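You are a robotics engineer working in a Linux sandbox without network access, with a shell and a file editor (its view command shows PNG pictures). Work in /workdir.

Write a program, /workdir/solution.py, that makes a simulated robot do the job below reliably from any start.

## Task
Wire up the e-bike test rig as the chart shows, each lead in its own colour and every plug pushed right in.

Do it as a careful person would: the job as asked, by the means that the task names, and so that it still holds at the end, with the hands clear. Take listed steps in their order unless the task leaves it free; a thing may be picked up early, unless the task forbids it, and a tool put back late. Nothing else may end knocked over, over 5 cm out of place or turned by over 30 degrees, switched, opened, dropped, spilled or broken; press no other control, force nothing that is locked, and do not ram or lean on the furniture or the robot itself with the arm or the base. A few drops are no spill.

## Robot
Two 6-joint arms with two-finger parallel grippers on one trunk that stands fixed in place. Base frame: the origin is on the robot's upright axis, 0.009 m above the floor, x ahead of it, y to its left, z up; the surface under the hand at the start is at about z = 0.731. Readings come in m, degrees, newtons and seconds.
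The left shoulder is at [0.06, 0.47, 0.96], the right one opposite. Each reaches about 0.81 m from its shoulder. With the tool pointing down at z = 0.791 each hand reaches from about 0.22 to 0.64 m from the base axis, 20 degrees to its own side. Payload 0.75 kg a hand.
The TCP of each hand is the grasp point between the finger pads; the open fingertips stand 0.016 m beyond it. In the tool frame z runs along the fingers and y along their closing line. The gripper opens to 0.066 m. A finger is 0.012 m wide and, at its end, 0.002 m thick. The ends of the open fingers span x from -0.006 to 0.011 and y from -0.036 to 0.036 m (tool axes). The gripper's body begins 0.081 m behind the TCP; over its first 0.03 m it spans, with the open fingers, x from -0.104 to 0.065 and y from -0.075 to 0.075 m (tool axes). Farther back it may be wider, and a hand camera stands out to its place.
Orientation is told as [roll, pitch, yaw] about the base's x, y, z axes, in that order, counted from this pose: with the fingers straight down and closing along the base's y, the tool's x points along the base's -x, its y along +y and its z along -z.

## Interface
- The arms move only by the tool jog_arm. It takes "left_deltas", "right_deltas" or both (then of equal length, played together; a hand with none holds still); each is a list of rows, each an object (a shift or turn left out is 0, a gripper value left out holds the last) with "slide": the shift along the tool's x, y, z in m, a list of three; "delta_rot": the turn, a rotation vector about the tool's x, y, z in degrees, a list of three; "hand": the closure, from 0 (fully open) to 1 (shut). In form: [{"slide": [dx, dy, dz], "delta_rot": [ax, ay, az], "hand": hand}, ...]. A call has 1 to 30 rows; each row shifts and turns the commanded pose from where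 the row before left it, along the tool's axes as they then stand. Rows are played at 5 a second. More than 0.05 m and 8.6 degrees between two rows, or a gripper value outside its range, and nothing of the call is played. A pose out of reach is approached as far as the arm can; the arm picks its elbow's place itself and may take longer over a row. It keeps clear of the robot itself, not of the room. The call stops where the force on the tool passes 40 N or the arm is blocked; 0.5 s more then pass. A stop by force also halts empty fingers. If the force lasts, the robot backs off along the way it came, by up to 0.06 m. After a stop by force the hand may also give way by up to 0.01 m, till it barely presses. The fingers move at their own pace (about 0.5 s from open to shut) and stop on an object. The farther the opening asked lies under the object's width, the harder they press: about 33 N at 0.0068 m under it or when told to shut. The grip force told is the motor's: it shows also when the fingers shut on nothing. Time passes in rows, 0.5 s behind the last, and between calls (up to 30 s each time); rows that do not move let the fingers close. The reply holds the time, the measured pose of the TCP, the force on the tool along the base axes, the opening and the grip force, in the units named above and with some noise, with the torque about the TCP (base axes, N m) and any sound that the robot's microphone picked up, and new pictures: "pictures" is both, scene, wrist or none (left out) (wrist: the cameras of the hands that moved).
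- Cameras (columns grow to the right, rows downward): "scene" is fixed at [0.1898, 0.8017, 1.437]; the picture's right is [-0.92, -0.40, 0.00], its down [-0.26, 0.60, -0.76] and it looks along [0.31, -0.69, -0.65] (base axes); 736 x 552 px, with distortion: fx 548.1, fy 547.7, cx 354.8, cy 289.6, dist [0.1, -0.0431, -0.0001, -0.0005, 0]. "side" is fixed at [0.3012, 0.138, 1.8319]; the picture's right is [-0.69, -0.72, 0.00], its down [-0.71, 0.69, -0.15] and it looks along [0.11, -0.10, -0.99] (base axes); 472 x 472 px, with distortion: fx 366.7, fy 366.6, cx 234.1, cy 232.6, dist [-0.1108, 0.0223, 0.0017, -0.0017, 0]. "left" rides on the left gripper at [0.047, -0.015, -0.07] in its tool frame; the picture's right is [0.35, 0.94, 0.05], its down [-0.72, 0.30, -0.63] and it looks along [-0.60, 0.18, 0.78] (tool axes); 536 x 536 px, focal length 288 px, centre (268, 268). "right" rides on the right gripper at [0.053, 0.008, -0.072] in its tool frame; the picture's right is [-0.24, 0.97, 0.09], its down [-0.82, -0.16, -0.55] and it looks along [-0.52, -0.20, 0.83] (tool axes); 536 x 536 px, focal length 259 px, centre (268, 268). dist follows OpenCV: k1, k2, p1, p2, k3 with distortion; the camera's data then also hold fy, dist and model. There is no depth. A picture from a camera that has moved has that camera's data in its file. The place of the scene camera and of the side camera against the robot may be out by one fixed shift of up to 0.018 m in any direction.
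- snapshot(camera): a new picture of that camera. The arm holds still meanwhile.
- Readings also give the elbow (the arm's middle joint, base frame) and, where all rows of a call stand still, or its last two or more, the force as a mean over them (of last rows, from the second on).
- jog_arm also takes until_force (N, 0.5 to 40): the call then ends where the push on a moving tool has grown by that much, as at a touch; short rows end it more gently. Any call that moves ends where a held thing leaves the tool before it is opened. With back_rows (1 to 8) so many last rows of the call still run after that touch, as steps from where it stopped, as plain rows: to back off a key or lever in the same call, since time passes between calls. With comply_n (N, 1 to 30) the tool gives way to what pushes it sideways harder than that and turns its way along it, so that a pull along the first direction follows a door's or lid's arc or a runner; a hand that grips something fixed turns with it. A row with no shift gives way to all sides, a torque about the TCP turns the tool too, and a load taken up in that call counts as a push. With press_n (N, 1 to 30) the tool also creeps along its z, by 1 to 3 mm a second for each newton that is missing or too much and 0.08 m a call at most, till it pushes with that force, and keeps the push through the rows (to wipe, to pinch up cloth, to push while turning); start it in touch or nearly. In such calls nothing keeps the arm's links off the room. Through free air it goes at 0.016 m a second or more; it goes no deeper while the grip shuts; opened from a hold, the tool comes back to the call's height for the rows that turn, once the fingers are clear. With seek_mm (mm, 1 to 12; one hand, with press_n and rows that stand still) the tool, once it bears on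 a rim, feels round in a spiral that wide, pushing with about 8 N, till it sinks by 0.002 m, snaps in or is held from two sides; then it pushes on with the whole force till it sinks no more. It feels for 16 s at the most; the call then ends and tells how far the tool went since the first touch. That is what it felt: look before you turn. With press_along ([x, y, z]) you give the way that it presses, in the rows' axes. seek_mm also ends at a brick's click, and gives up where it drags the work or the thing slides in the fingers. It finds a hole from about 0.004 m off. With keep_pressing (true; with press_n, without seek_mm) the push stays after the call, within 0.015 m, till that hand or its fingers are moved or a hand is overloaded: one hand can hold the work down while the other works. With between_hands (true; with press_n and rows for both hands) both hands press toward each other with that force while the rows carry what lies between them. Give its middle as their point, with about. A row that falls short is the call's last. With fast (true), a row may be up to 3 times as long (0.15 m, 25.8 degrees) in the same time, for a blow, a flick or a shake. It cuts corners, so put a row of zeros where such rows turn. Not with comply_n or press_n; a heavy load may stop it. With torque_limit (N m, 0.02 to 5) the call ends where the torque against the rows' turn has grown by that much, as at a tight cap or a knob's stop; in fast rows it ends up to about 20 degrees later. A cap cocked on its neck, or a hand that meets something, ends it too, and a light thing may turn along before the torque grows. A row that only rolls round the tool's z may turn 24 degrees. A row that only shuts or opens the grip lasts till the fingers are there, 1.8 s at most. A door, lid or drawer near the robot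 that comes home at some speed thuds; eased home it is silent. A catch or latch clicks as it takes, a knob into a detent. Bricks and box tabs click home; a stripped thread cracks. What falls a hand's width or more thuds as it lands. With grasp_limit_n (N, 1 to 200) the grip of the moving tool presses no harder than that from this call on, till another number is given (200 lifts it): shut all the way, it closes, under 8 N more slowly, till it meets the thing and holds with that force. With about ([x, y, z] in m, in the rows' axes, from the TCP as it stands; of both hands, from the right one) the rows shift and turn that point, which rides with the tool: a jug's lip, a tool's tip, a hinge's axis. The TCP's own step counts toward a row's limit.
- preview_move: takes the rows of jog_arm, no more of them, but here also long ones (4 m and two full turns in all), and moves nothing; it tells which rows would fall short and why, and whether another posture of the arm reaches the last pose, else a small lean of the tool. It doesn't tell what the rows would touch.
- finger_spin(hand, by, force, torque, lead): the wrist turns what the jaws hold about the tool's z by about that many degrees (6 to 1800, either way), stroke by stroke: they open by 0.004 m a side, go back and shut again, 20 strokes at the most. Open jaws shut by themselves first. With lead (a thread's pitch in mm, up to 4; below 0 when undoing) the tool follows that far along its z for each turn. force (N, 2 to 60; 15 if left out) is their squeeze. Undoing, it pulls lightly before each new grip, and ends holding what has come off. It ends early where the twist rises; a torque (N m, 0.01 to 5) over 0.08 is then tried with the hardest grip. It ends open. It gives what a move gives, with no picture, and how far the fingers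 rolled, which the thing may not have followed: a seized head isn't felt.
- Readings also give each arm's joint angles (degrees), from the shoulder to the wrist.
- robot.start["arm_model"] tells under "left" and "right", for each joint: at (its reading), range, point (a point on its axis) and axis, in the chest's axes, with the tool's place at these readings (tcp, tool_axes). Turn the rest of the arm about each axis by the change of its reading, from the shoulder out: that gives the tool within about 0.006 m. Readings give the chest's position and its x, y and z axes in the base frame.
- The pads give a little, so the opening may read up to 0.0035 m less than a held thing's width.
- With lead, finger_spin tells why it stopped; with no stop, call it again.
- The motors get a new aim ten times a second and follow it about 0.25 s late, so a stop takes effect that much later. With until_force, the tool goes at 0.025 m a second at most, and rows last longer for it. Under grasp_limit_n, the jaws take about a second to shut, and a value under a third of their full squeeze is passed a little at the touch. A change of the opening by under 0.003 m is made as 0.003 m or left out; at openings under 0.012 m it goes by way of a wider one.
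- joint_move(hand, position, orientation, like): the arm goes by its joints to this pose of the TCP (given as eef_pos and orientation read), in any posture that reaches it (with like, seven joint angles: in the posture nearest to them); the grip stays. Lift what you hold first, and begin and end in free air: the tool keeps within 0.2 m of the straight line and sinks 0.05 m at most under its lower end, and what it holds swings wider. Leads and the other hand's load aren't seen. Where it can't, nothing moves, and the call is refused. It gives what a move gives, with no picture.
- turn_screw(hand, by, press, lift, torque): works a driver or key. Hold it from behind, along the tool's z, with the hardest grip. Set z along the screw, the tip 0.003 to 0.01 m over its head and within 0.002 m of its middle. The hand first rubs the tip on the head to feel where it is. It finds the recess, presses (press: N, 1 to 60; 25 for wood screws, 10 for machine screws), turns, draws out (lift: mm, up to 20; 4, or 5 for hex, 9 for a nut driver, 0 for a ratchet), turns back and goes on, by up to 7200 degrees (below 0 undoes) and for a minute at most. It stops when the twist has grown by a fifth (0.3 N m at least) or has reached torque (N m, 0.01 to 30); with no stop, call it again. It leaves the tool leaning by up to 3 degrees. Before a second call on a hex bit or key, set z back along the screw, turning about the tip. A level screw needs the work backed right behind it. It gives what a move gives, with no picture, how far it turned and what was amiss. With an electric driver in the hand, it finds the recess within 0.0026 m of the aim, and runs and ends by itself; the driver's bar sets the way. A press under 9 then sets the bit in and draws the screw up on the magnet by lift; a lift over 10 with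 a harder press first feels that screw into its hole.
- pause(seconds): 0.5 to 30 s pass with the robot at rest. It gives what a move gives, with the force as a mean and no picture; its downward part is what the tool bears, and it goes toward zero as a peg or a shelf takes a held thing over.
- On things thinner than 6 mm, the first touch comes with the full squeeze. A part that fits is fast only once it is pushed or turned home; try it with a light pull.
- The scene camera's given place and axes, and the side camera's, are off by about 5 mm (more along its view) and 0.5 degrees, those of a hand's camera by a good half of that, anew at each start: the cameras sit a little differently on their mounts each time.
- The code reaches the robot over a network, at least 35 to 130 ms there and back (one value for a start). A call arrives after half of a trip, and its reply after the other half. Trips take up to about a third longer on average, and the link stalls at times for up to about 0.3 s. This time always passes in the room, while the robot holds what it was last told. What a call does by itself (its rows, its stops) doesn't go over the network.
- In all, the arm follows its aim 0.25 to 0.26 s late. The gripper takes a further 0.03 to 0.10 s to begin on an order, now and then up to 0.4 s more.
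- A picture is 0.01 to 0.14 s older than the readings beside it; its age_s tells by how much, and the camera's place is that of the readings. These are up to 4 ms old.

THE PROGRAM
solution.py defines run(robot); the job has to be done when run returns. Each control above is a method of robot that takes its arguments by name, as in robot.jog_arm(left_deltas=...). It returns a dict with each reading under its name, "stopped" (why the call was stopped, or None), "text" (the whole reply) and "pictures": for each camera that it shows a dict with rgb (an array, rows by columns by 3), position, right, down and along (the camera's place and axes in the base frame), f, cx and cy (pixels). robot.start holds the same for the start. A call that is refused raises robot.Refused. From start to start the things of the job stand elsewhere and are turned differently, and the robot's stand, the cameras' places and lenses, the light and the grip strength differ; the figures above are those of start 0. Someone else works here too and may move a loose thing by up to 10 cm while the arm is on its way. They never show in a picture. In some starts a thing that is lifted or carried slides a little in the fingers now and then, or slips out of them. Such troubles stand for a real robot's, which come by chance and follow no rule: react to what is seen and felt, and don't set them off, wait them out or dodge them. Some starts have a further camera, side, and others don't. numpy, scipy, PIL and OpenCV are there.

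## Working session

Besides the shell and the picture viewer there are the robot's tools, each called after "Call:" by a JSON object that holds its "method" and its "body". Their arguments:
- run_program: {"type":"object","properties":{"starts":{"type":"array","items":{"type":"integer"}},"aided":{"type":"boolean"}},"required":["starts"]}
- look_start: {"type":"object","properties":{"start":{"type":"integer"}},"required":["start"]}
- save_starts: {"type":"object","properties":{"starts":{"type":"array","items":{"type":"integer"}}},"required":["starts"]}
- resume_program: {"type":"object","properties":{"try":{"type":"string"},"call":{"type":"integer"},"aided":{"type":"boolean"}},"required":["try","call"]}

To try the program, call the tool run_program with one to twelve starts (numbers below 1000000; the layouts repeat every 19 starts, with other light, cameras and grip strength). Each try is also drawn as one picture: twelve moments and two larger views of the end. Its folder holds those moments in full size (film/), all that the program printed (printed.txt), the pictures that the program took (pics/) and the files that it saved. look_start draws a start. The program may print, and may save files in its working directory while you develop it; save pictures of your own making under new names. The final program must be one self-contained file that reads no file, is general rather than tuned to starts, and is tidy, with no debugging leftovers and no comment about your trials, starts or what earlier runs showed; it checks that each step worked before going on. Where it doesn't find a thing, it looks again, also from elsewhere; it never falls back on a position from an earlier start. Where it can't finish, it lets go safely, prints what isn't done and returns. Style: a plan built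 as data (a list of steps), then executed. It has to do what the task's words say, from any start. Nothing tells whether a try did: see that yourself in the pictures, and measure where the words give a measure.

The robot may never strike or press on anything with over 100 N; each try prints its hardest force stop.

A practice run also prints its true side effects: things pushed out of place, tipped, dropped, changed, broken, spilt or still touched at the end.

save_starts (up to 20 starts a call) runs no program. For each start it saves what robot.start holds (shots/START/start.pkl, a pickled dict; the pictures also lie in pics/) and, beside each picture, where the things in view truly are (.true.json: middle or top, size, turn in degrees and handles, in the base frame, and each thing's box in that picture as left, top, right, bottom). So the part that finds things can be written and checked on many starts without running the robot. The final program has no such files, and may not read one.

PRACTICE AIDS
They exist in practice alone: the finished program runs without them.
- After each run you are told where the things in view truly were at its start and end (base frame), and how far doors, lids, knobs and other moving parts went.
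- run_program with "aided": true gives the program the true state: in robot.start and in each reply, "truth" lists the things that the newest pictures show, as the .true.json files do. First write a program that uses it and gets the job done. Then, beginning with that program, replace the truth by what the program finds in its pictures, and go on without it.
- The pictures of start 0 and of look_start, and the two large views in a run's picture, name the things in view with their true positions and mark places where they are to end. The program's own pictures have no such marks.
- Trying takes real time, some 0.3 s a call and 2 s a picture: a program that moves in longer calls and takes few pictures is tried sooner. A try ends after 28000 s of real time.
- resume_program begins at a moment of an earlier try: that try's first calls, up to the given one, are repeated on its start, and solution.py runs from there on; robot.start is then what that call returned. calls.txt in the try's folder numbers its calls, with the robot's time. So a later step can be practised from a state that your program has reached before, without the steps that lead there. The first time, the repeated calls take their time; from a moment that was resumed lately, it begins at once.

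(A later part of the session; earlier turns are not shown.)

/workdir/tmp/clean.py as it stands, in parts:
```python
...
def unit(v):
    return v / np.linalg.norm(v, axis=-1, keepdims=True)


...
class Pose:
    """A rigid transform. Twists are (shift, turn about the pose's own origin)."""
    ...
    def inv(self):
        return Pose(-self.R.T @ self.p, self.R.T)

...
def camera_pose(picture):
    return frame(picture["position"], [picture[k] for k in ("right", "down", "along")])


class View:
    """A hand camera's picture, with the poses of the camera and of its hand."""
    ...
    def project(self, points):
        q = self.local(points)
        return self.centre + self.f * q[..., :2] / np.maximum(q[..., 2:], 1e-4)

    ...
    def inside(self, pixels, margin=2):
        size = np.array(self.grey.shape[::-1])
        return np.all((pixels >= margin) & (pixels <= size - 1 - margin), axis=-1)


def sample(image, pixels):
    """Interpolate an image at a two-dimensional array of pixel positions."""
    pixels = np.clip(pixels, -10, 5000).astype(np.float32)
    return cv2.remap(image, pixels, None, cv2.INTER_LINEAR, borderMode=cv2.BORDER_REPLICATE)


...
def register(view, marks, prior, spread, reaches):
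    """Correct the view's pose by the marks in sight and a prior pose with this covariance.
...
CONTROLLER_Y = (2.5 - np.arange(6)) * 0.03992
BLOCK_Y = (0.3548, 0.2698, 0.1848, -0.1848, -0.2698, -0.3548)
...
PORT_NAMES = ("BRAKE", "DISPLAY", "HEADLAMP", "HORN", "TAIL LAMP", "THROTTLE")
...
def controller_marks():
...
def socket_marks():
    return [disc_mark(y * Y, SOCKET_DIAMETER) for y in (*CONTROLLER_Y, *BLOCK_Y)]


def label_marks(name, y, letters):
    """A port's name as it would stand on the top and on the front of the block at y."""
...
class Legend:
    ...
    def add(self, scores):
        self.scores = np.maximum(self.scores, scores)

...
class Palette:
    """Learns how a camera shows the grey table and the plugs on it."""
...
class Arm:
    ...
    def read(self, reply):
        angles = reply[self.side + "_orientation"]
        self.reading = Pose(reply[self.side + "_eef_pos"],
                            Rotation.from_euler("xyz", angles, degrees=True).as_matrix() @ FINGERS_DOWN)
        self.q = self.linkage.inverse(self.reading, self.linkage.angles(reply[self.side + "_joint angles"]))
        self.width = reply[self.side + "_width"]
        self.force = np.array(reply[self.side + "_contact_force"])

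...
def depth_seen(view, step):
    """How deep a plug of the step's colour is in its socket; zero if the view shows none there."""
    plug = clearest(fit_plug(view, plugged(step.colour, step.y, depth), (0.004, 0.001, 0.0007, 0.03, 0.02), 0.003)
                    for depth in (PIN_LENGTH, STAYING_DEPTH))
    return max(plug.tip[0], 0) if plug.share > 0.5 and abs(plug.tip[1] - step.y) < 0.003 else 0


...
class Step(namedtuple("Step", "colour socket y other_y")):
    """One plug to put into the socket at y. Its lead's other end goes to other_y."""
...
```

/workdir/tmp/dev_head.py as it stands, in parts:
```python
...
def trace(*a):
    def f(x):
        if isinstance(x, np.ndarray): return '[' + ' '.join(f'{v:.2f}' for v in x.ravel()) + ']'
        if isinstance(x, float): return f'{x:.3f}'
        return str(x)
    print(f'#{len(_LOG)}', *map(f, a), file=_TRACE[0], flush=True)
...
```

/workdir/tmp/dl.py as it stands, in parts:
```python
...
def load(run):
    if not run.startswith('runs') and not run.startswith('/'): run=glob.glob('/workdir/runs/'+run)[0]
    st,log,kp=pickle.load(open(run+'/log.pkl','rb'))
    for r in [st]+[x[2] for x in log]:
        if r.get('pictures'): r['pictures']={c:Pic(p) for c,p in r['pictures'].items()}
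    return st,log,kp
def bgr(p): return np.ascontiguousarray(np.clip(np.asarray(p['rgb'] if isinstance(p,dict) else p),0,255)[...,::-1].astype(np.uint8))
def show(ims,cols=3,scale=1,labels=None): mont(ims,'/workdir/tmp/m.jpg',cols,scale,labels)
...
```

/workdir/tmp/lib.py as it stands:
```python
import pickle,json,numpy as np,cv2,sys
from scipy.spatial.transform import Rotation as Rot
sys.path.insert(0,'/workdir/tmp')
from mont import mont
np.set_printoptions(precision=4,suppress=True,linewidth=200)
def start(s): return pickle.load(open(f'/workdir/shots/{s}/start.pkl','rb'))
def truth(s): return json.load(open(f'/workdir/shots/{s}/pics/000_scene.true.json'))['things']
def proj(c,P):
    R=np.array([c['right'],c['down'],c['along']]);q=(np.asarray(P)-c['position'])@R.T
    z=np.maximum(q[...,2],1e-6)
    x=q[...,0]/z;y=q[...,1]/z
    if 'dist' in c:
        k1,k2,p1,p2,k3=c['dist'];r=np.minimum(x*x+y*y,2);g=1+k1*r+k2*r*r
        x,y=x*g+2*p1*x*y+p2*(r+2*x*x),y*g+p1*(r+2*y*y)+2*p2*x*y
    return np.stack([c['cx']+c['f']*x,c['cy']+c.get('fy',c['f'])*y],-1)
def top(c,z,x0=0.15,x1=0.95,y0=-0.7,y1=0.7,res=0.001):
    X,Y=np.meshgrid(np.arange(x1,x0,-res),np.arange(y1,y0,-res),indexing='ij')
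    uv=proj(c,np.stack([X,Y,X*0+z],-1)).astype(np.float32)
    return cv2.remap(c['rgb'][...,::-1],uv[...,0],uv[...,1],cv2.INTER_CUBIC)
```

Call:
{"method": "run_program", "body": {"starts": [5000,5001,5002,5003,5004,5005,5006,5007,5008,5009,5010,5011]}}

```text
start 5000: the program ran to its end; ended at 927 s after 631 calls; force stops 0; side effects: none; picture: runs/050_start5000/film.png
truly, at the start (base frame, m): yellow lead middle [0.509, -0.092, 0.748]; yellow plug middle [0.446, 0.017, 0.752], turned 25.0 degrees; yellow plug middle [0.492, 0.031, 0.752], turned -161.0 degrees; red lead middle [0.376, -0.261, 0.749]; red plug middle [0.374, -0.387, 0.752], turned 13.0 degrees; red plug middle [0.418, -0.377, 0.752], turned -99.0 degrees; purple lead middle [0.524, -0.224, 0.749]; purple plug middle [0.519, -0.36, 0.752], turned -178.0 degrees; purple plug middle [0.577, -0.326, 0.752], turned -172.0 degrees; green lead middle [0.375, 0.045, 0.748]; green plug middle [0.361, 0.17, 0.752], turned -2.0 degrees; green plug middle [0.409, 0.166, 0.752], turned -4.0 degrees; orange lead middle [0.4, -0.205, 0.749]; orange plug middle [0.347, -0.093, 0.752], turned -91.0 degrees; orange plug middle [0.393, -0.08, 0.752], turned -166.0 degrees; blue lead middle [0.493, 0.153, 0.748]
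truly, at the end (base frame, m): yellow lead middle [0.429, 0.036, 0.769]; yellow plug middle [0.547, 0.004, 0.779], turned 93.0 degrees; yellow plug middle [0.54, 0.089, 0.779], turned 96.0 degrees; red lead middle [0.444, 0.102, 0.767]; red plug middle [0.525, 0.258, 0.779], turned 96.0 degrees; red plug middle [0.551, -0.035, 0.779], turned 95.0 degrees; purple lead middle [0.474, -0.227, 0.766]; purple plug middle [0.58, -0.364, 0.78], turned -32.0 degrees; purple plug middle [0.555, -0.076, 0.779], turned 97.0 degrees; green lead middle [0.455, 0.018, 0.767]; green plug middle [0.558, -0.115, 0.78], turned -84.0 degrees; green plug middle [0.532, 0.173, 0.779], turned -45.0 degrees; orange lead middle [0.491, -0.322, 0.773]; orange plug middle [0.562, -0.156, 0.78], turned -84.0 degrees; orange plug middle [0.588, -0.449, 0.78], turned 96.0 degrees; blue lead middle [0.454, -0.231, 0.758]
12 of 12 plugs are right in.

start 5001: the program ran to its end; ended at 784 s after 542 calls; force stops 0; side effects: none; picture: runs/050_start5001/film.png
truly, at the start (base frame, m): yellow lead middle [0.407, 0.157, 0.746]; yellow plug middle [0.442, 0.277, 0.75], turned 153.0 degrees; yellow plug middle [0.484, 0.255, 0.75], turned 151.0 degrees; red lead middle [0.283, -0.033, 0.747]; red plug middle [0.311, -0.154, 0.75], turned -156.0 degrees; red plug middle [0.354, -0.137, 0.75], turned -156.0 degrees; purple lead middle [0.483, -0.116, 0.746]; purple plug middle [0.422, -0.225, 0.75], turned -19.0 degrees; purple plug middle [0.467, -0.241, 0.75], turned 161.0 degrees; green lead middle [0.268, 0.378, 0.746]; green plug middle [0.28, 0.503, 0.75], turned -16.0 degrees; green plug middle [0.326, 0.489, 0.75], turned -16.0 degrees; orange lead middle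 [0.263, 0.101, 0.747]; orange plug middle [0.291, 0.223, 0.75], turned 157.0 degrees; orange plug middle [0.335, 0.203, 0.75], turned 157.0 degrees; blue lead middle [0.374, 0.299, 0.746]
truly, at the end (base frame, m): yellow lead middle [0.406, 0.296, 0.757]; yellow plug middle [0.518, 0.26, 0.777], turned 16.0 degrees; yellow plug middle [0.518, 0.344, 0.777], turned 72.0 degrees; red lead middle [0.424, 0.367, 0.761]; red plug middle [0.517, 0.22, 0.777], turned -103.0 degrees; red plug middle [0.518, 0.514, 0.777], turned 88.0 degrees; purple lead middle [0.421, 0.034, 0.76]; purple plug middle [0.517, -0.11, 0.777], turned -153.0 degrees; purple plug middle [0.517, 0.179, 0.777], turned 89.0 degrees; green lead middle [0.444, 0.284, 0.771]; green plug middle [0.517, 0.14, 0.778], turned -126.0 degrees; green plug middle [0.518, 0.429, 0.778], turned 100.0 degrees; orange lead middle [0.448, -0.047, 0.771]; orange plug middle [0.517, 0.099, 0.777], turned 92.0 degrees; orange plug middle [0.517, -0.195, 0.778], turned 50.0 degrees; blue lead middle [0.416, 0.03, 0.756]
12 of 12 plugs are right in.

start 5002: the program ran to its end; ended at 948 s after 620 calls; force stops 0; side effects: none; picture: runs/050_start5002/film.png
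truly, at the start (base frame, m): yellow lead middle [0.514, 0.109, 0.737]; yellow plug middle [0.488, 0.231, 0.741], turned 2.0 degrees; yellow plug middle [0.536, 0.232, 0.741], turned -179.0 degrees; red lead middle [0.312, -0.127, 0.737]; red plug middle [0.317, -0.252, 0.741], turned 14.0 degrees; red plug middle [0.364, -0.24, 0.741], turned -168.0 degrees; purple lead middle [0.503, -0.083, 0.737]; purple plug middle [0.451, -0.197, 0.741], turned -13.0 degrees; purple plug middle [0.498, -0.208, 0.741], turned 167.0 degrees; green lead middle [0.378, 0.298, 0.737]; green plug middle [0.344, 0.419, 0.741], turned 7.0 degrees; green plug middle [0.392, 0.423, 0.741], turned 5.0 degrees; orange lead middle [0.361, 0.08, 0.737]; orange plug middle [0.303, 0.191, 0.741], turned 17.0 degrees; orange plug middle [0.35, 0.204, 0.741], turned -165.0 degrees; blue lead middle [0.406, 0.406, 0.738]
truly, at the end (base frame, m): yellow lead middle [0.51, 0.331, 0.755]; yellow plug middle [0.553, 0.238, 0.768], turned 54.0 degrees; yellow plug middle [0.554, 0.323, 0.768], turned -89.0 degrees; red lead middle [0.466, 0.35, 0.755]; red plug middle [0.556, 0.493, 0.769], turned -95.0 degrees; red plug middle [0.553, 0.198, 0.768], turned -103.0 degrees; purple lead middle [0.455, 0.013, 0.749]; purple plug middle [0.549, -0.132, 0.768], turned -101.0 degrees; purple plug middle [0.552, 0.158, 0.768], turned 30.0 degrees; green lead middle [0.483, 0.264, 0.754]; green plug middle [0.552, 0.118, 0.768], turned -114.0 degrees; green plug middle [0.555, 0.408, 0.768], turned 89.0 degrees; orange lead middle [0.456, -0.068, 0.752]; orange plug middle [0.551, 0.078, 0.768], turned -81.0 degrees; orange plug middle [0.548, -0.217, 0.769], turned 136.0 degrees; blue lead middle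 [0.518, -0.06, 0.763]
12 of 12 plugs are right in.

start 5003: the program ran to its end; ended at 897 s after 593 calls; force stops 0; side effects: none; picture: runs/050_start5003/film.png
truly, at the start (base frame, m): yellow lead middle [0.449, -0.006, 0.735]; yellow plug middle [0.467, 0.115, 0.737], turned 160.0 degrees; yellow plug middle [0.511, 0.104, 0.737], turned -18.0 degrees; red lead middle [0.314, -0.175, 0.733]; red plug middle [0.315, -0.3, 0.737], turned 12.0 degrees; red plug middle [0.362, -0.291, 0.737], turned -170.0 degrees; purple lead middle [0.479, -0.055, 0.733]; purple plug middle [0.495, -0.18, 0.737], turned 20.0 degrees; purple plug middle [0.541, -0.162, 0.737], turned -166.0 degrees; green lead middle [0.361, 0.275, 0.733]; green plug middle [0.307, 0.382, 0.737], turned -156.0 degrees; green plug middle [0.35, 0.402, 0.737], turned 26.0 degrees; orange lead middle [0.428, 0.173, 0.734]; orange plug middle [0.398, 0.295, 0.737], turned 3.0 degrees; orange plug middle [0.446, 0.295, 0.737], turned -124.0 degrees; blue lead middle [0.445, 0.303, 0.733]
truly, at the end (base frame, m): yellow lead middle [0.445, 0.232, 0.745]; yellow plug middle [0.559, 0.194, 0.764], turned -62.0 degrees; yellow plug middle [0.557, 0.279, 0.764], turned 86.0 degrees; red lead middle [0.462, 0.298, 0.752]; red plug middle [0.559, 0.154, 0.765], turned -70.0 degrees; red plug middle [0.553, 0.449, 0.766], turned 73.0 degrees; purple lead middle [0.472, -0.031, 0.749]; purple plug middle [0.56, 0.114, 0.765], turned -88.0 degrees; purple plug middle [0.566, -0.176, 0.764], turned 104.0 degrees; green lead middle [0.484, 0.215, 0.758]; green plug middle [0.561, 0.074, 0.765], turned 143.0 degrees; green plug middle [0.555, 0.363, 0.765], turned 106.0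 degrees; orange lead middle [0.497, -0.116, 0.748]; orange plug middle [0.568, -0.261, 0.765], turned 88.0 degrees; orange plug middle [0.562, 0.034, 0.764], turned -78.0 degrees; blue lead middle [0.443, -0.047, 0.746]
12 of 12 plugs are right in.

start 5004: the program ran to its end; ended at 856 s after 600 calls; force stops 0; side effects: none; picture: runs/050_start5004/film.png
truly, at the start (base frame, m): yellow lead middle [0.578, 0.035, 0.752]; yellow plug middle [0.557, 0.159, 0.754], turned -7.0 degrees; yellow plug middle [0.59, 0.156, 0.754], turned 1.0 degrees; red lead middle [0.394, 0.003, 0.75]; red plug middle [0.402, -0.122, 0.754], turned 15.0 degrees; red plug middle [0.449, -0.11, 0.754], turned -166.0 degrees; purple lead middle [0.561, -0.051, 0.752]; purple plug middle [0.535, -0.168, 0.754], turned 3.0 degrees; purple plug middle [0.584, -0.178, 0.754], turned 0.0 degrees; green lead middle [0.386, 0.408, 0.75]; green plug middle [0.376, 0.533, 0.754], turned -5.0 degrees; green plug middle [0.424, 0.528, 0.754], turned -6.0 degrees; orange lead middle [0.543, 0.152, 0.75]; orange plug middle [0.485, 0.259, 0.754], turned 14.0 degrees; orange plug middle [0.53, 0.279, 0.754], turned -162.0 degrees; blue lead middle [0.478, 0.406, 0.75]
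truly, at the end (base frame, m): yellow lead middle [0.5, 0.286, 0.761]; yellow plug middle [0.613, 0.255, 0.781], turned 90.0 degrees; yellow plug middle [0.611, 0.339, 0.781], turned -97.0 degrees; red lead middle [0.515, 0.359, 0.769]; red plug middle [0.614, 0.215, 0.781], turned 34.0 degrees; red plug middle [0.607, 0.509, 0.782], turned -72.0 degrees; purple lead middle [0.532, 0.029, 0.765]; purple plug middle [0.622, -0.115, 0.781], turned -91.0 degrees; purple plug middle [0.615, 0.174, 0.782], turned -73.0 degrees; green lead middle [0.516, 0.277, 0.767]; green plug middle [0.609, 0.424, 0.781], turned 90.0 degrees; green plug middle [0.616, 0.135, 0.781], turned 90.0 degrees; orange lead middle [0.527, -0.054, 0.763]; orange plug middle [0.617, 0.094, 0.781], turned 27.0 degrees; orange plug middle [0.624, -0.2, 0.781], turned -89.0 degrees; blue lead middle [0.505, 0.015, 0.765]
12 of 12 plugs are right in.

start 5005: the program ran to its end; ended at 868 s after 592 calls; force stops 0; side effects: none; picture: runs/050_start5005/film.png
truly, at the start (base frame, m): yellow lead middle [0.498, 0.081, 0.735]; yellow plug middle [0.442, 0.174, 0.738], turned -144.0 degrees; yellow plug middle [0.477, 0.207, 0.738], turned -138.0 degrees; red lead middle [0.302, -0.128, 0.734]; red plug middle [0.316, -0.252, 0.738], turned -163.0 degrees; red plug middle [0.362, -0.237, 0.738], turned -163.0 degrees; purple lead middle [0.502, -0.001, 0.734]; purple plug middle [0.496, -0.126, 0.738], turned 9.0 degrees; purple plug middle [0.543, -0.119, 0.738], turned -172.0 degrees; green lead middle [0.299, 0.284, 0.734]; green plug middle [0.278, 0.407, 0.738], turned 0.0 degrees; green plug middle [0.326, 0.406, 0.738], turned -1.0 degrees; orange lead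 middle [0.382, -0.013, 0.734]; orange plug middle [0.292, 0.074, 0.738], turned 36.0 degrees; orange plug middle [0.331, 0.101, 0.738], turned -145.0 degrees; blue lead middle [0.483, 0.391, 0.734]
truly, at the end (base frame, m): yellow lead middle [0.413, 0.265, 0.744]; yellow plug middle [0.523, 0.24, 0.765], turned 88.0 degrees; yellow plug middle [0.515, 0.324, 0.765], turned 78.0 degrees; red lead middle [0.445, 0.336, 0.766]; red plug middle [0.497, 0.494, 0.765], turned 96.0 degrees; purple lead middle [0.452, 0.007, 0.745]; purple plug middle [0.561, -0.127, 0.765], turned 97.0 degrees; purple plug middle [0.532, 0.16, 0.765], turned -133.0 degrees; green lead middle [0.449, 0.257, 0.753]; green plug middle [0.536, 0.121, 0.766], turned -110.0 degrees; green plug middle [0.506, 0.409, 0.765], turned -95.0 degrees; orange lead middle [0.486, -0.074, 0.754]; orange plug middle [0.57, -0.212, 0.765], turned -129.0 degrees; orange plug middle [0.54, 0.081, 0.765], turned 113.0 degrees; blue lead middle [0.429, 0.003, 0.748]; blue plug middle [0.544, 0.041, 0.765], turned -91.0 degrees
12 of 12 plugs are right in.

start 5006: the program ran to its end; ended at 872 s after 562 calls; force stops 0; side effects: none; picture: runs/050_start5006/film.png
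truly, at the start (base frame, m): yellow lead middle [0.424, -0.233, 0.741]; yellow plug middle [0.406, -0.109, 0.744], turned -3.0 degrees; yellow plug middle [0.454, -0.112, 0.744], turned -4.0 degrees; red lead middle [0.305, -0.347, 0.74]; red plug middle [0.243, -0.455, 0.744], turned -19.0 degrees; red plug middle [0.288, -0.471, 0.744], turned 160.0 degrees; purple lead middle [0.44, -0.322, 0.741]; purple plug middle [0.397, -0.44, 0.744], turned -11.0 degrees; purple plug middle [0.443, -0.447, 0.744], turned -9.0 degrees; green lead middle [0.367, 0.16, 0.74]; green plug middle [0.313, 0.273, 0.744], turned 17.0 degrees; green plug middle [0.359, 0.285, 0.744], turned 15.0 degrees; orange lead middle [0.302, -0.152, 0.74]; orange plug middle [0.272, -0.031, 0.744], turned 4.0 degrees; orange plug middle [0.32, -0.029, 0.744], turned -178.0 degrees; blue lead middle [0.458, 0.193, 0.74]
truly, at the end (base frame, m): yellow lead middle [0.415, 0.053, 0.751]; yellow plug middle [0.523, 0.009, 0.771], turned 82.0 degrees; yellow plug middle [0.531, 0.093, 0.771], turned 34.0 degrees; red lead middle [0.463, 0.122, 0.759]; red plug middle [0.545, 0.263, 0.771], turned -92.0 degrees; red plug middle [0.52, -0.03, 0.771], turned -96.0 degrees; purple lead middle [0.408, -0.206, 0.757]; purple plug middle [0.516, -0.071, 0.771], turned -89.0 degrees; purple plug middle [0.491, -0.359, 0.771], turned -61.0 degrees; green lead middle [0.432, 0.039, 0.765]; green plug middle [0.513, -0.11, 0.772], turned -83.0 degrees; green plug middle [0.538, 0.178, 0.771], turned -9.0 degrees; orange lead middle [0.426, -0.292, 0.763]; orange plug middle [0.483, -0.444, 0.771], turned -68.0 degrees; orange plug middle [0.509, -0.151, 0.771], turned 93.0 degrees; blue lead middle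 [0.385, -0.213, 0.75]
12 of 12 plugs are right in.

start 5007: the program ran to its end; ended at 952 s after 690 calls; force stops 0; side effects: none; picture: runs/050_start5007/film.png
truly, at the start (base frame, m): yellow lead middle [0.467, 0.065, 0.744]; yellow plug middle [0.46, 0.187, 0.745], turned -6.0 degrees; yellow plug middle [0.507, 0.186, 0.745], turned -8.0 degrees; red lead middle [0.405, -0.065, 0.744]; red plug middle [0.347, -0.183, 0.745], turned 159.0 degrees; red plug middle [0.392, -0.181, 0.745], turned -56.0 degrees; purple lead middle [0.457, -0.119, 0.741]; purple plug middle [0.47, -0.245, 0.745], turned 15.0 degrees; purple plug middle [0.513, -0.227, 0.745], turned 16.0 degrees; green lead middle [0.315, 0.298, 0.741]; green plug middle [0.285, 0.403, 0.745], turned -167.0 degrees; green plug middle [0.331, 0.414, 0.745], turned 13.0 degrees; orange lead middle [0.37, 0.095, 0.741]; orange plug middle [0.324, 0.211, 0.745], turned 36.0 degrees; orange plug middle [0.371, 0.22, 0.745], turned -170.0 degrees; blue lead middle [0.397, 0.282, 0.741]
truly, at the end (base frame, m): yellow lead middle [0.41, 0.231, 0.753]; yellow plug middle [0.524, 0.207, 0.772], turned -83.0 degrees; yellow plug middle [0.518, 0.291, 0.773], turned -95.0 degrees; red lead middle [0.422, 0.306, 0.76]; red plug middle [0.527, 0.167, 0.772], turned 143.0 degrees; red plug middle [0.505, 0.461, 0.773], turned -57.0 degrees; purple lead middle [0.446, -0.025, 0.758]; purple plug middle [0.552, -0.162, 0.773], turned -71.0 degrees; purple plug middle [0.53, 0.127, 0.773], turned -61.0 degrees; green lead middle [0.431, 0.211, 0.755]; green plug middle [0.533, 0.087, 0.772], turned -87.0 degrees; green plug middle [0.511, 0.376, 0.772], turned -67.0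 degrees; orange lead middle [0.492, -0.102, 0.766]; orange plug middle [0.536, 0.047, 0.772], turned -69.0 degrees; orange plug middle [0.559, -0.247, 0.773], turned 95.0 degrees; blue lead middle [0.43, -0.04, 0.752]
12 of 12 plugs are right in.

start 5008: the program ran to its end; ended at 817 s after 560 calls; force stops 0; side effects: none; picture: runs/050_start5008/film.png
truly, at the start (base frame, m): yellow lead middle [0.446, -0.104, 0.738]; yellow plug middle [0.378, -0.002, 0.742], turned 27.0 degrees; yellow plug middle [0.421, 0.019, 0.742], turned -154.0 degrees; red lead middle [0.321, -0.195, 0.739]; red plug middle [0.275, -0.31, 0.742], turned 169.0 degrees; red plug middle [0.321, -0.32, 0.742], turned 169.0 degrees; purple lead middle [0.377, -0.297, 0.738]; purple plug middle [0.32, -0.408, 0.742], turned -16.0 degrees; purple plug middle [0.366, -0.421, 0.742], turned 163.0 degrees; green lead middle [0.24, 0.178, 0.738]; green plug middle [0.269, 0.299, 0.742], turned -24.0 degrees; green plug middle [0.313, 0.28, 0.742], turned -24.0 degrees; orange lead middle [0.346, -0.05, 0.739]; orange plug middle [0.309, 0.068, 0.742], turned -175.0 degrees; orange plug middle [0.357, 0.076, 0.742], turned -175.0 degrees; blue lead middle [0.438, 0.202, 0.738]
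truly, at the end (base frame, m): yellow lead middle [0.384, 0.084, 0.749]; yellow plug middle [0.49, 0.056, 0.77], turned 90.0 degrees; yellow plug middle [0.491, 0.14, 0.769], turned 84.0 degrees; red lead middle [0.398, 0.164, 0.753]; red plug middle [0.49, 0.016, 0.77], turned -89.0 degrees; red plug middle [0.494, 0.31, 0.77], turned 34.0 degrees; purple lead middle [0.396, -0.165, 0.754]; purple plug middle [0.489, -0.025, 0.77], turned -91.0 degrees; purple plug middle [0.485, -0.314, 0.769], turned -103.0 degrees; green lead middle [0.416, 0.082, 0.763]; green plug middle [0.488, -0.063, 0.77], turned -102.0 degrees; green plug middle [0.493, 0.225, 0.769], turned -160.0 degrees; orange lead middle [0.437, -0.25, 0.762]; orange plug middle [0.488, -0.105, 0.769], turned 90.0 degrees; orange plug middle [0.484, -0.399, 0.77], turned 128.0 degrees; blue lead middle [0.383, -0.207, 0.751]
12 of 12 plugs are right in.

start 5009: the program ran to its end; ended at 1107 s after 755 calls; force stops 1, the hardest at 40 N; side effects: none; picture: runs/050_start5009/film.png
truly, at the start (base frame, m): yellow lead middle [0.378, -0.12, 0.744]; yellow plug middle [0.393, 0.005, 0.745], turned 168.0 degrees; yellow plug middle [0.435, -0.012, 0.746], turned 165.0 degrees; red lead middle [0.267, -0.242, 0.744]; red plug middle [0.238, -0.367, 0.745], turned -3.0 degrees; red plug middle [0.284, -0.36, 0.746], turned -12.0 degrees; purple lead middle [0.301, -0.165, 0.744]; purple plug middle [0.348, -0.285, 0.746], turned 24.0 degrees; purple plug middle [0.386, -0.252, 0.746], turned -13.0 degrees; green lead middle [0.283, 0.255, 0.742]; green plug middle [0.267, 0.379, 0.746], turned -2.0 degrees; green plug middle [0.315, 0.376, 0.746], turned -3.0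 degrees; orange lead middle [0.304, -0.198, 0.743]; orange plug middle [0.288, -0.067, 0.746], turned -141.0 degrees; orange plug middle [0.355, -0.088, 0.746], turned -8.0 degrees; blue lead middle [0.366, 0.231, 0.742]
truly, at the end (base frame, m): yellow lead middle [0.396, 0.109, 0.754]; yellow plug middle [0.506, 0.06, 0.773], turned 85.0 degrees; yellow plug middle [0.511, 0.144, 0.773], turned 87.0 degrees; red lead middle [0.442, 0.172, 0.76]; red plug middle [0.521, 0.314, 0.774], turned -86.0 degrees; red plug middle [0.503, 0.021, 0.773], turned -93.0 degrees; purple lead middle [0.396, -0.164, 0.754]; purple plug middle [0.483, -0.309, 0.773], turned -130.0 degrees; purple plug middle [0.501, -0.021, 0.773], turned 171.0 degrees; green lead middle [0.414, 0.089, 0.761]; green plug middle [0.516, 0.23, 0.773], turned -93.0 degrees; green plug middle [0.499, -0.06, 0.774], turned 86.0 degrees; orange lead middle [0.402, -0.248, 0.768]; orange plug middle [0.478, -0.394, 0.773], turned 90.0 degrees; orange plug middle [0.496, -0.1, 0.773], turned 86.0 degrees; blue lead middle [0.379, -0.18, 0.754]
12 of 12 plugs are right in.

start 5010: the program ran to its end; ended at 945 s after 631 calls; force stops 0; side effects: none; picture: runs/050_start5010/film.png
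truly, at the start (base frame, m): yellow lead middle [0.44, -0.048, 0.742]; yellow plug middle [0.38, 0.061, 0.746], turned 19.0 degrees; yellow plug middle [0.426, 0.076, 0.746], turned 28.0 degrees; red lead middle [0.331, -0.141, 0.742]; red plug middle [0.306, -0.263, 0.746], turned 0.0 degrees; red plug middle [0.353, -0.265, 0.746], turned 180.0 degrees; purple lead middle [0.309, -0.212, 0.747]; purple plug middle [0.332, -0.332, 0.746], turned -6.0 degrees; purple plug middle [0.4, -0.293, 0.746], turned -143.0 degrees; green lead middle [0.353, 0.277, 0.742]; green plug middle [0.308, 0.394, 0.746], turned 12.0 degrees; green plug middle [0.356, 0.402, 0.746], turned 10.0 degrees; orange lead middle [0.408, 0.022, 0.744]; orange plug middle [0.371, 0.14, 0.746], turned 4.0 degrees; orange plug middle [0.419, 0.143, 0.746], turned -176.0 degrees; blue lead middle [0.484, 0.25, 0.742]
truly, at the end (base frame, m): yellow lead middle [0.423, 0.195, 0.763]; yellow plug middle [0.536, 0.138, 0.773], turned 36.0 degrees; yellow plug middle [0.538, 0.222, 0.773], turned 89.0 degrees; red lead middle [0.467, 0.243, 0.762]; red plug middle [0.535, 0.098, 0.774], turned 88.0 degrees; red plug middle [0.543, 0.393, 0.774], turned 87.0 degrees; purple lead middle [0.434, -0.085, 0.757]; purple plug middle [0.534, 0.057, 0.773], turned 89.0 degrees; purple plug middle [0.525, -0.232, 0.773], turned 87.0 degrees; green lead middle [0.444, 0.162, 0.765]; green plug middle [0.533, 0.018, 0.773], turned -92.0 degrees; green plug middle [0.541, 0.307, 0.774], turned -121.0 degrees; orange lead middle [0.435, -0.168, 0.753]; orange plug middle [0.532, -0.023, 0.773], turned -90.0 degrees; orange plug middle [0.523, -0.317, 0.773], turned -66.0 degrees; blue lead middle [0.502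, -0.137, 0.759]
12 of 12 plugs are right in.

start 5011: the program ran to its end; ended at 946 s after 637 calls; force stops 0; side effects: none; picture: runs/050_start5011/film.png
truly, at the start (base frame, m): yellow lead middle [0.417, 0.379, 0.757]; yellow plug middle [0.342, 0.479, 0.757], turned -134.0 degrees; yellow plug middle [0.395, 0.504, 0.756], turned -156.0 degrees; red lead middle [0.415, 0.358, 0.756]; red plug middle [0.445, 0.237, 0.756], turned -152.0 degrees; red plug middle [0.498, 0.262, 0.756], turned -147.0 degrees; purple lead middle [0.473, 0.337, 0.754]; purple plug middle [0.582, 0.267, 0.756], turned -112.0 degrees; purple plug middle [0.599, 0.335, 0.756], turned -104.0 degrees; green lead middle [0.073, 0.619, 0.752]; green plug middle [-0.033, 0.686, 0.756], turned 48.0 degrees; green plug middle [0.0, 0.721, 0.756], turned 47.0 degrees; orange lead middle [0.324, 0.446, 0.753]; orange plug middle [0.236, 0.535, 0.756], turned -146.0 degrees; orange plug middle [0.276, 0.56, 0.756], turned -146.0 degrees; blue lead middle [0.206, 0.736, 0.752]
truly, at the end (base frame, m): yellow lead middle [0.239, 0.611, 0.765]; yellow plug middle [0.281, 0.721, 0.784], turned 137.0 degrees; yellow plug middle [0.341, 0.661, 0.783], turned 131.0 degrees; red lead middle [0.218, 0.689, 0.77]; red plug middle [0.369, 0.633, 0.783], turned 124.0 degrees; red plug middle [0.161, 0.84, 0.783], turned 82.0 degrees; purple lead middle [0.431, 0.435, 0.77]; purple plug middle [0.398, 0.604, 0.784], turned -36.0 degrees; purple plug middle [0.603, 0.4, 0.784], turned 132.0 degrees; green lead middle [0.261, 0.646, 0.775]; green plug middle [0.221, 0.781, 0.784], turned -48.0 degrees; green plug middle [0.426, 0.576, 0.784], turned -42.0 degrees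; orange lead middle [0.509, 0.393, 0.78]; orange plug middle [0.455, 0.547, 0.784], turned -10.0 degrees; orange plug middle [0.663, 0.339, 0.784], turned 112.0 degrees; blue lead middle [0.424, 0.409, 0.763]
12 of 12 plugs are right in.
```

```bash
cd /workdir && ls runs/050_start5000 runs/050_start5000/film | head -30; ls runs/050_start5000/pics | tail -8; cat $(ls runs/050_start5000/pics/*.json | tail -1) | head -c 600; cat tmp/dl.py | head -30
```

```text
runs/050_start5000:
calls.txt
film
film.png
pics
printed.txt
solution.py

runs/050_start5000/film:
00_0s.png
01_38s.png
02_82s.png
03_118s.png
04_168s.png
05_234s.png
06_291s.png
07_402s.png
08_552s.png
09_685s.png
10_801s.png
11_927s.png
681_right.json
681_right.png
682_right.json
682_right.png
684_left.json
684_left.png
685_left.json
685_left.png
{"position": [0.4762, 0.1681, 0.9616], "right": [0.2331, -0.9577, 0.1688], "down": [-0.9714, -0.2211, 0.0867], "along": [-0.0457, -0.1841, -0.9818], "f": 274.2, "cx": 268.0, "cy": 268.0, "age_s": 0.031}import sys;sys.path.insert(0,'/workdir/tmp');sys.path.insert(0,'/workdir')
from lib import mont,start,truth,pickle,json
import glob,time
from solution import *
import solution as S_
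np.set_printoptions(precision=3,suppress=True,linewidth=200)
class Pic(dict):
    def __missing__(s,k):
        if k=='rgb': return cv2.imdecode(s['png'],1)
        raise KeyError(k)
def load(run):
    if not run.startswith('runs') and not run.startswith('/'): run=glob.glob('/workdir/runs/'+run)[0]
    st,log,kp=pickle.load(open(run+'/log.pkl','rb'))
    for r in [st]+[x[2] for x in log]:
        if r.get('pictures'): r['pictures']={c:Pic(p) for c,p in r['pictures'].items()}
    return st,log,kp
def bgr(p): return np.ascontiguousarray(np.clip(np.asarray(p['rgb'] if isinstance(p,dict) else p),0,255)[...,::-1].astype(np.uint8))
def show(ims,cols=3,scale=1,labels=None): mont(ims,'/workdir/tmp/m.jpg',cols,scale,labels)
import os
if os.path.exists('/workdir/tmp/m.jpg') and os.path.basename(sys.argv[0]).startswith('v'): os.remove('/workdir/tmp/m.jpg')
```

```bash
cd /workdir/tmp && cat > vf.py <<'E'
# close-ups of all 12 sockets from the last pictures of a clean run; args: run:redx,redy,z,orangex,orangey (true outer plugs)
from dl import *
from PIL import Image
marks=controller_marks()+socket_marks()+[m for n,y in zip(PORT_NAMES,BLOCK_Y) for m in label_marks(n,y,2)]
YS=[*BLOCK_Y[:3],*CONTROLLER_Y,*BLOCK_Y[3:]];C='red green yellow yellow red purple green orange blue blue purple orange'.split()
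rows=[]
for a in sys.argv[1:]:
    run,v=a.split(':');x0,y0,z,x1,y1=map(float,v.split(','))
    ey=unit(np.array([x0-x1,y0-y1,0]));ex=np.cross(ey,Z);rig=Pose(np.array([(x0+x1)/2,(y0+y1)/2,z])+.014*ex,np.c_[ex,ey,Z])
    views=[]
    for f in sorted(glob.glob(f'../runs/{run}/pics/*.json'),key=lambda f:int(f.split('/')[-1].split('_')[0]))[-6:]:
        p=json.load(open(f));p['rgb']=np.array(Image.open(f[:-4]+'png').convert('RGB'))
        v=View(p,rig.inv()@camera_pose(p),Pose(),Palette())
        v.agree,_=register(v,marks,v.pose,np.diag([.02]*3+[.07]*3)**2,(45,8,2));v.n=f.split('/')[-1].split('_')[0]
        if v.agree>=5: views.append(v)
    row=[];out=[]
    for y,c in zip(YS,C):
        v=min(views[::-1],key=lambda v:np.linalg.norm((v.pose.p-(-.03,y,0))*(1.5,1.5,1))+9*(not v.inside(v.project((-.02,y,0)),25)))
        gx,gy=np.meshgrid(np.linspace(.045,-.045,200),np.linspace(.031,-.031,138),indexing='ij')
        im=bgr(sample(v.rgb,v.project(np.dstack([gx,gy+y,0*gx]))));cv2.putText(im,(run[-4:]+' ' if not row else '')+v.n,(2,195),0,.45,(0,255,255),1);row.append(im)
        v2=View({'rgb':v.rgb/np.median(v.rgb[:200]/(v.rgb[:200].mean(2,keepdims=True)+1),axis=(0,1)),'f':v.f,'cx':268,'cy':268},v.pose,Pose(),Palette())
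        out.append(max(depth_seen(u,Step(c,'',y,0)) for u in (v,v2))*1e3)
    print(run,np.round(out,1));rows.append(np.hstack(row))
cv2.imwrite('m.jpg',np.vstack(rows),[cv2.IMWRITE_JPEG_QUALITY,90])
E
python3 vf.py 050_start5000:.525,.258,.779,.588,-.449 050_start5001:.518,.514,.777,.517,-.195 050_start5002:.556,.493,.768,.548,-.217 050_start5003:.553,.449,.765,.568,-.261 050_start5004:.607,.509,.781,.624,-.2 050_start5005:.497,.494,.765,.57,-.212 && cp m.jpg m1.jpg; python3 vf.py 050_start5006:.545,.263,.771,.483,-.444 050_start5007:.505,.461,.772,.559,-.247 050_start5008:.494,.31,.77,.484,-.399 050_start5009:.521,.314,.773,.478,-.394 050_start5010:.543,.393,.773,.523,-.317 050_start5011:.161,.84,.783,.663,.339
```

```text
050_start5000 [11.  11.4 10.5 10.7 10.9 10.8 11.  10.5 10.6 10.6 11.  10.9]
050_start5001 [11.  10.5 10.7 10.7 10.6 10.5 10.5 10.7 10.8 10.7 10.5 10.7]
050_start5002 [11.1 11.  10.7 10.8 10.8 10.6 10.7 10.7 10.9 10.7 10.7 10.7]
050_start5003 [11.2 10.5 10.8 10.7 10.7 10.4 10.8 10.5 11.  10.6 10.6 11. ]
050_start5004 [10.9 10.5 10.6 10.9 10.7 10.6 11.1 10.7 11.  10.8 10.5 10.6]
050_start5005 [10.8 10.9 10.6 10.6 10.7 10.9 10.7 10.7 10.8 10.8 10.6 10.7]
050_start5006 [11.1 10.5 10.6 10.8 10.7 10.6 10.7 10.6 10.7 10.6 10.4  9.6]
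050_start5007 [11.1 10.9 10.8 10.9 10.3 10.8 10.5 10.1 10.2 10.3 11.  10.7]
050_start5008 [11.  10.7 11.1 10.7 10.5 10.6 10.4 10.7 10.6 10.8 10.7 10.8]
050_start5009 [11.3 10.7 10.6 10.8 10.9 10.4 10.6 10.6 10.7 10.7 10.1 10.9]
050_start5010 [10.9 10.6 10.5 10.7 10.7 10.9 10.6 10.7 10.6 10.6 10.5 10.3]
050_start5011 [10.6 10.5 10.6 10.6 10.3 10.7 10.8 10.6 10.7 10.8 10.5  9.9]
```

View /workdir/tmp/m1.jpg

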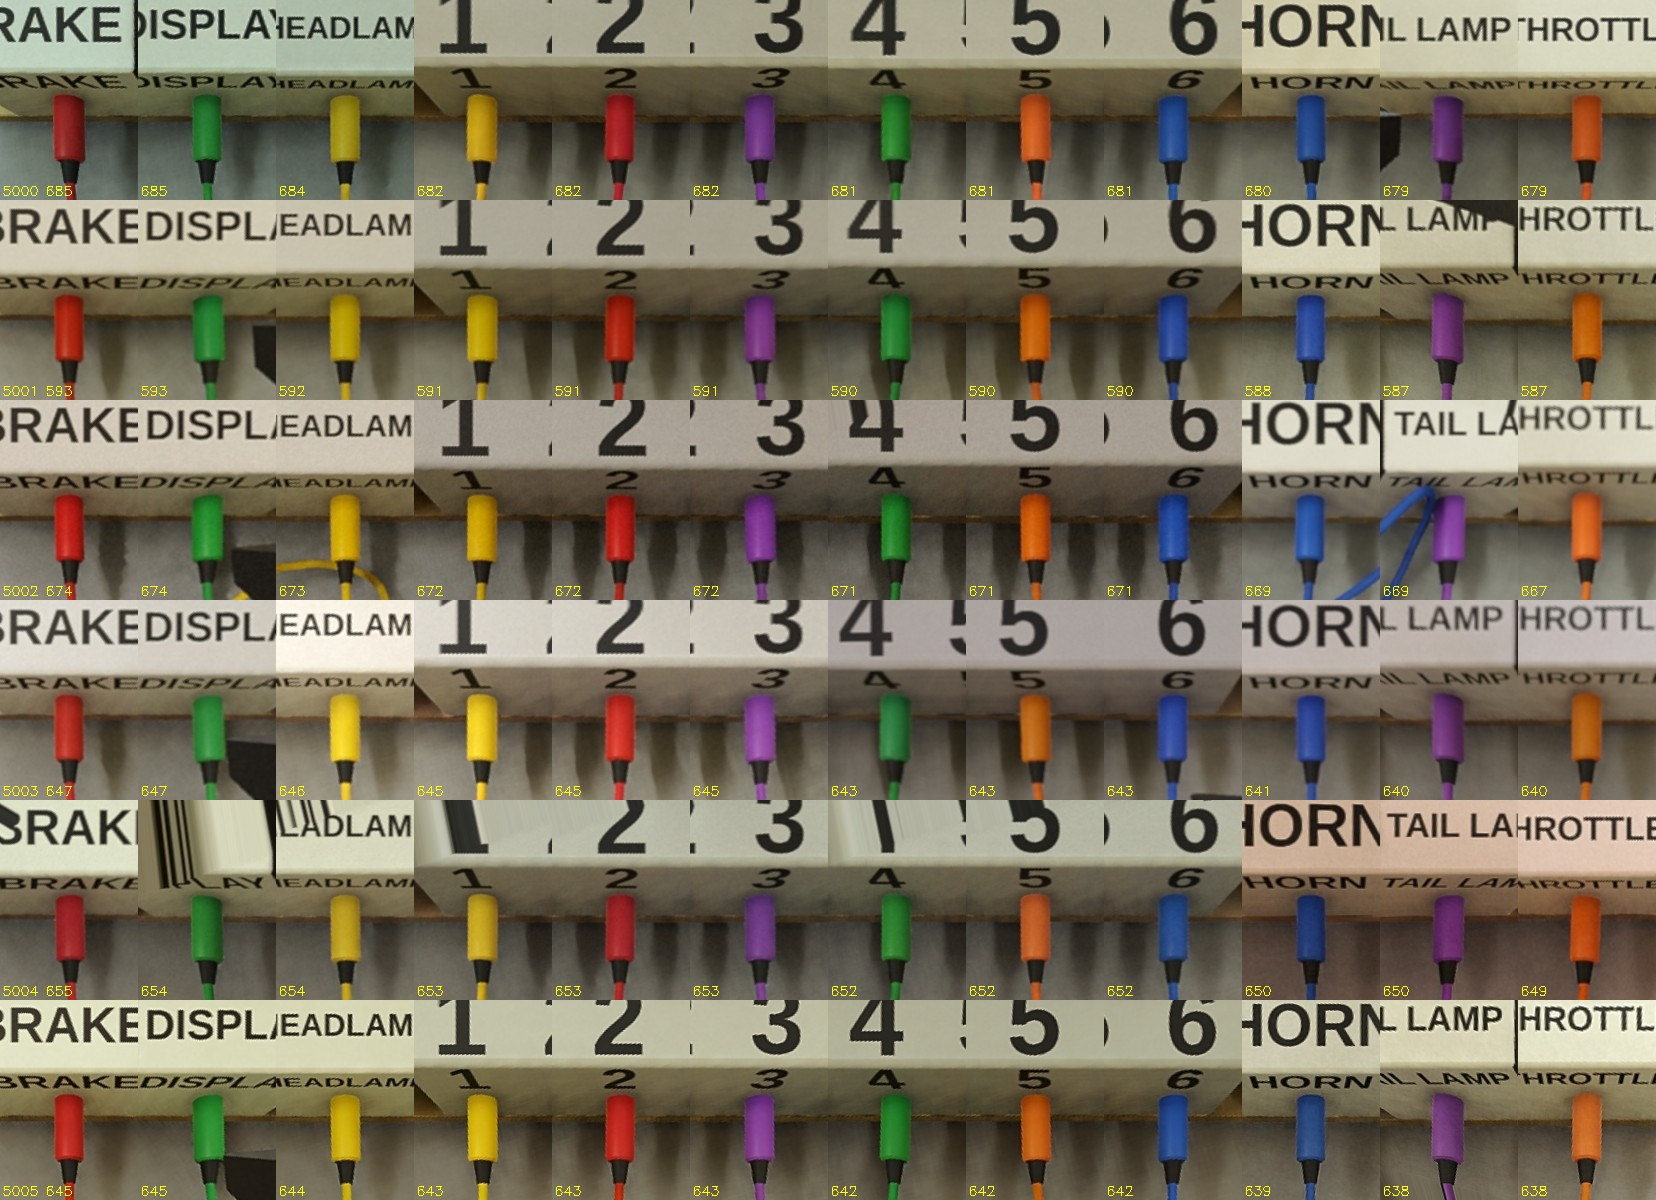

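View /workdir/tmp/m.jpg

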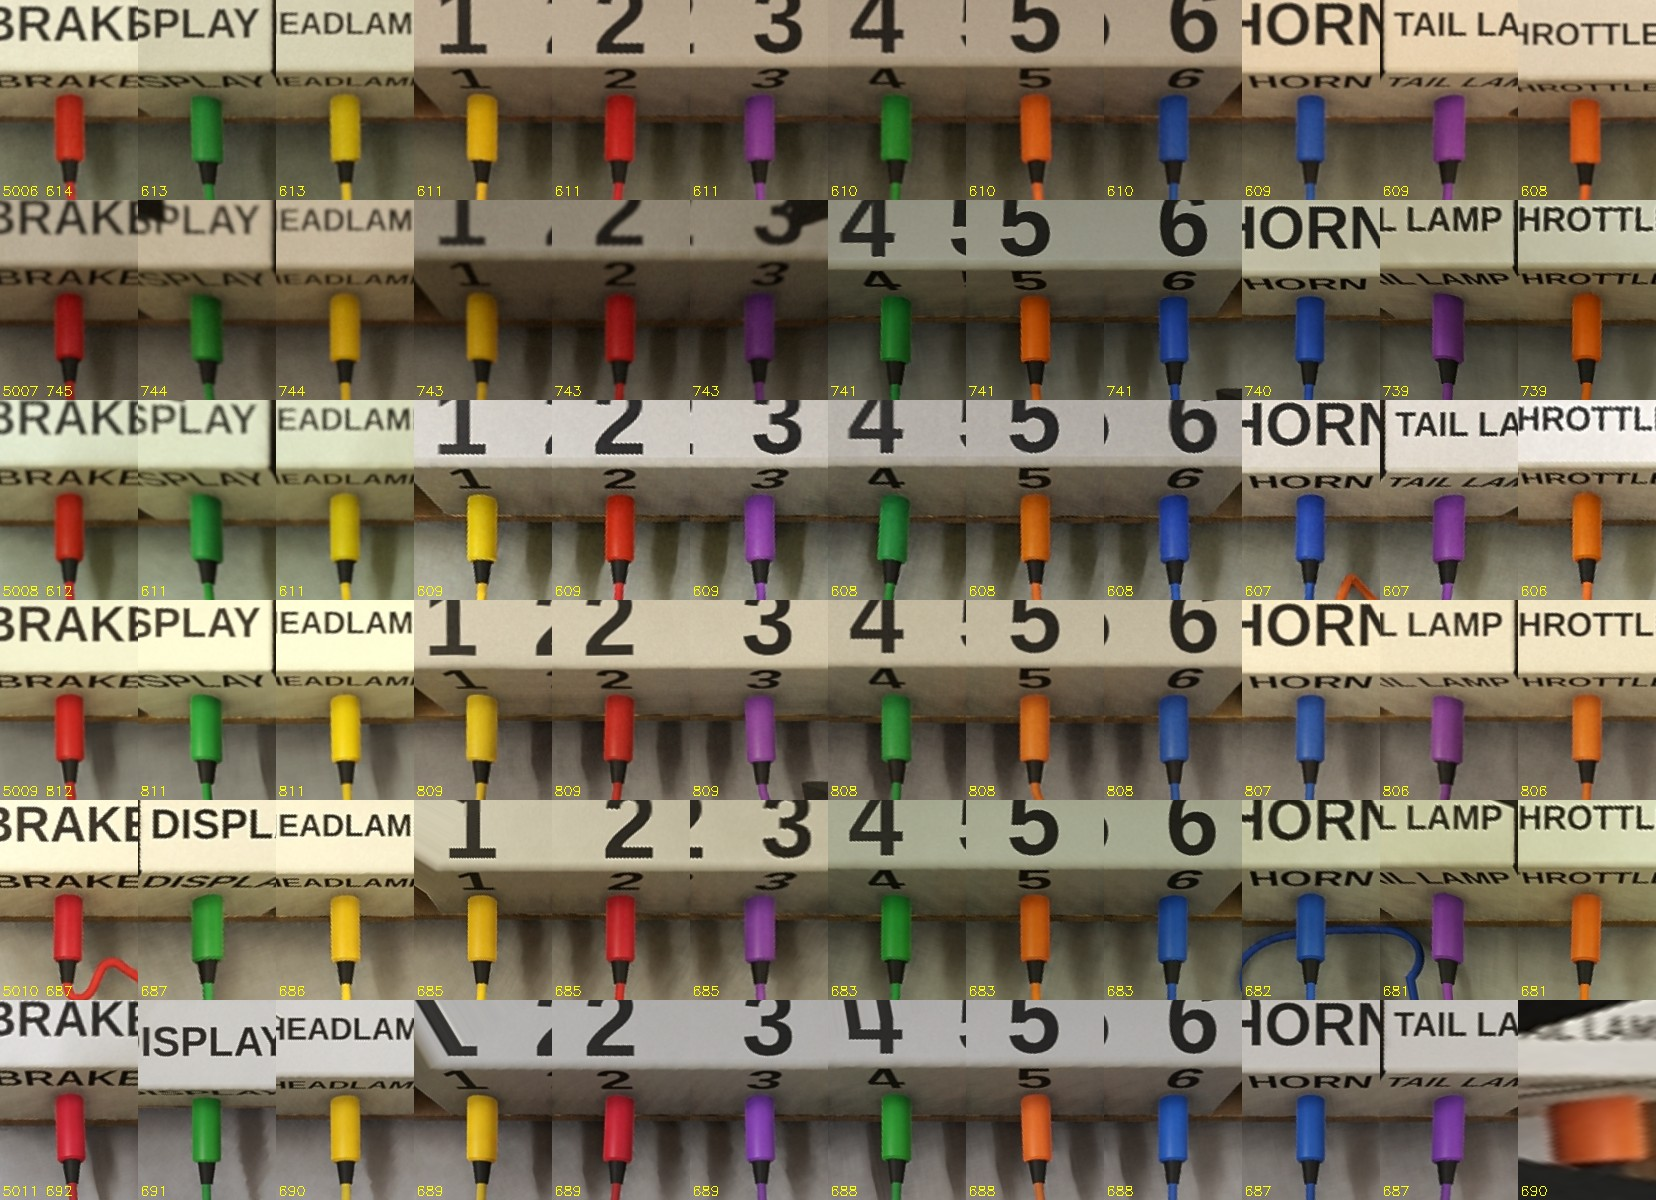

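```bash
cd /workdir/tmp && cat > t74.py <<'E'
import glob,re,numpy as np
D=[];un=[]
for f in sorted(glob.glob('../runs/03[89]*/trace.txt')+glob.glob('../runs/040*/trace.txt')+glob.glob('../runs/04[789]*/trace.txt')):
    if '12 of 12' not in open(f.replace('trace','printed')).read(): continue
    sn=set();last={}
    for l in open(f):
        w=l.split()
        if len(w)<2: continue
        if w[1]=='STEP': y=round(float(re.search(r" y=(?:np.float64\()?([-\d.]+)",l)[1]),2)
        if w[1]=='!!' and 'snap' in l: sn.add(y)
        if w[1]=='seen':
            v=[float(x) for x in re.findall(r'-?\d+\.\d+',l)]
            if v[1]>.6: last[round(v[0]-np.sign(v[0])*1e-4,2)]=v
    for y,v in last.items(): (D if y in sn else un).append(v if y in sn else (f,v))
D=np.array(D);print(len(D),'depth',np.percentile(D[:,2],[0,1,5,50,95,100]),'yaw',np.percentile(np.abs(D[:,5]),[50,90,99,100]));print('no snap',un)
E
python3 t74.py | cut -c1-900; cat > vg.py <<'E'
from dl import *
from PIL import Image
ims=[];lb=[]
for a in sys.argv[2:]:
    run,ids=a.split(':')
    for i in ids.split(','):
        f=glob.glob(f'../runs/{run}/pics/{int(i):03}_*.png')[0];ims.append(cv2.imread(f));lb.append(run[-4:]+'#'+i)
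show(ims,int(sys.argv[1]),1,lb)
E
python3 vg.py 3 050_start5006:608,609 050_start5008:608,609 050_start5011:686,687
```

```text
636 depth [ 9.55  9.89 10.18 10.7  11.14 11.62] yaw [0.58  1.345 2.275 3.1  ]
no snap []Traceback (most recent call last):
  File "/workdir/tmp/vg.py", line 7, in <module>
    f=glob.glob(f'../runs/{run}/pics/{int(i):03}_*.png')[0];ims.append(cv2.imread(f));lb.append(run[-4:]+'#'+i)
      ~~~~~~~~~~~~~~~~~~~~~~~~~~~~~~~~~~~~~~~~~~~~~~~~~~^^^
IndexError: list index out of range
```

View /workdir/tmp/m.jpg

```text
The path /workdir/tmp/m.jpg does not exist. Please provide a valid path.
```

```bash
cd /workdir/tmp && ls ../runs/050_start5011/pics | grep png | tail -8 | tr '\n' ' '; python3 vg.py 3 050_start5006:608,609 050_start5008:608,609 050_start5011:$(ls ../runs/050_start5011/pics | grep png | tail -7 | head -1 | cut -d_ -f1),687
```

```text
684_left.png 685_left.png 687_left.png 688_left.png 689_left.png 690_left.png 691_left.png 692_left.png 
```

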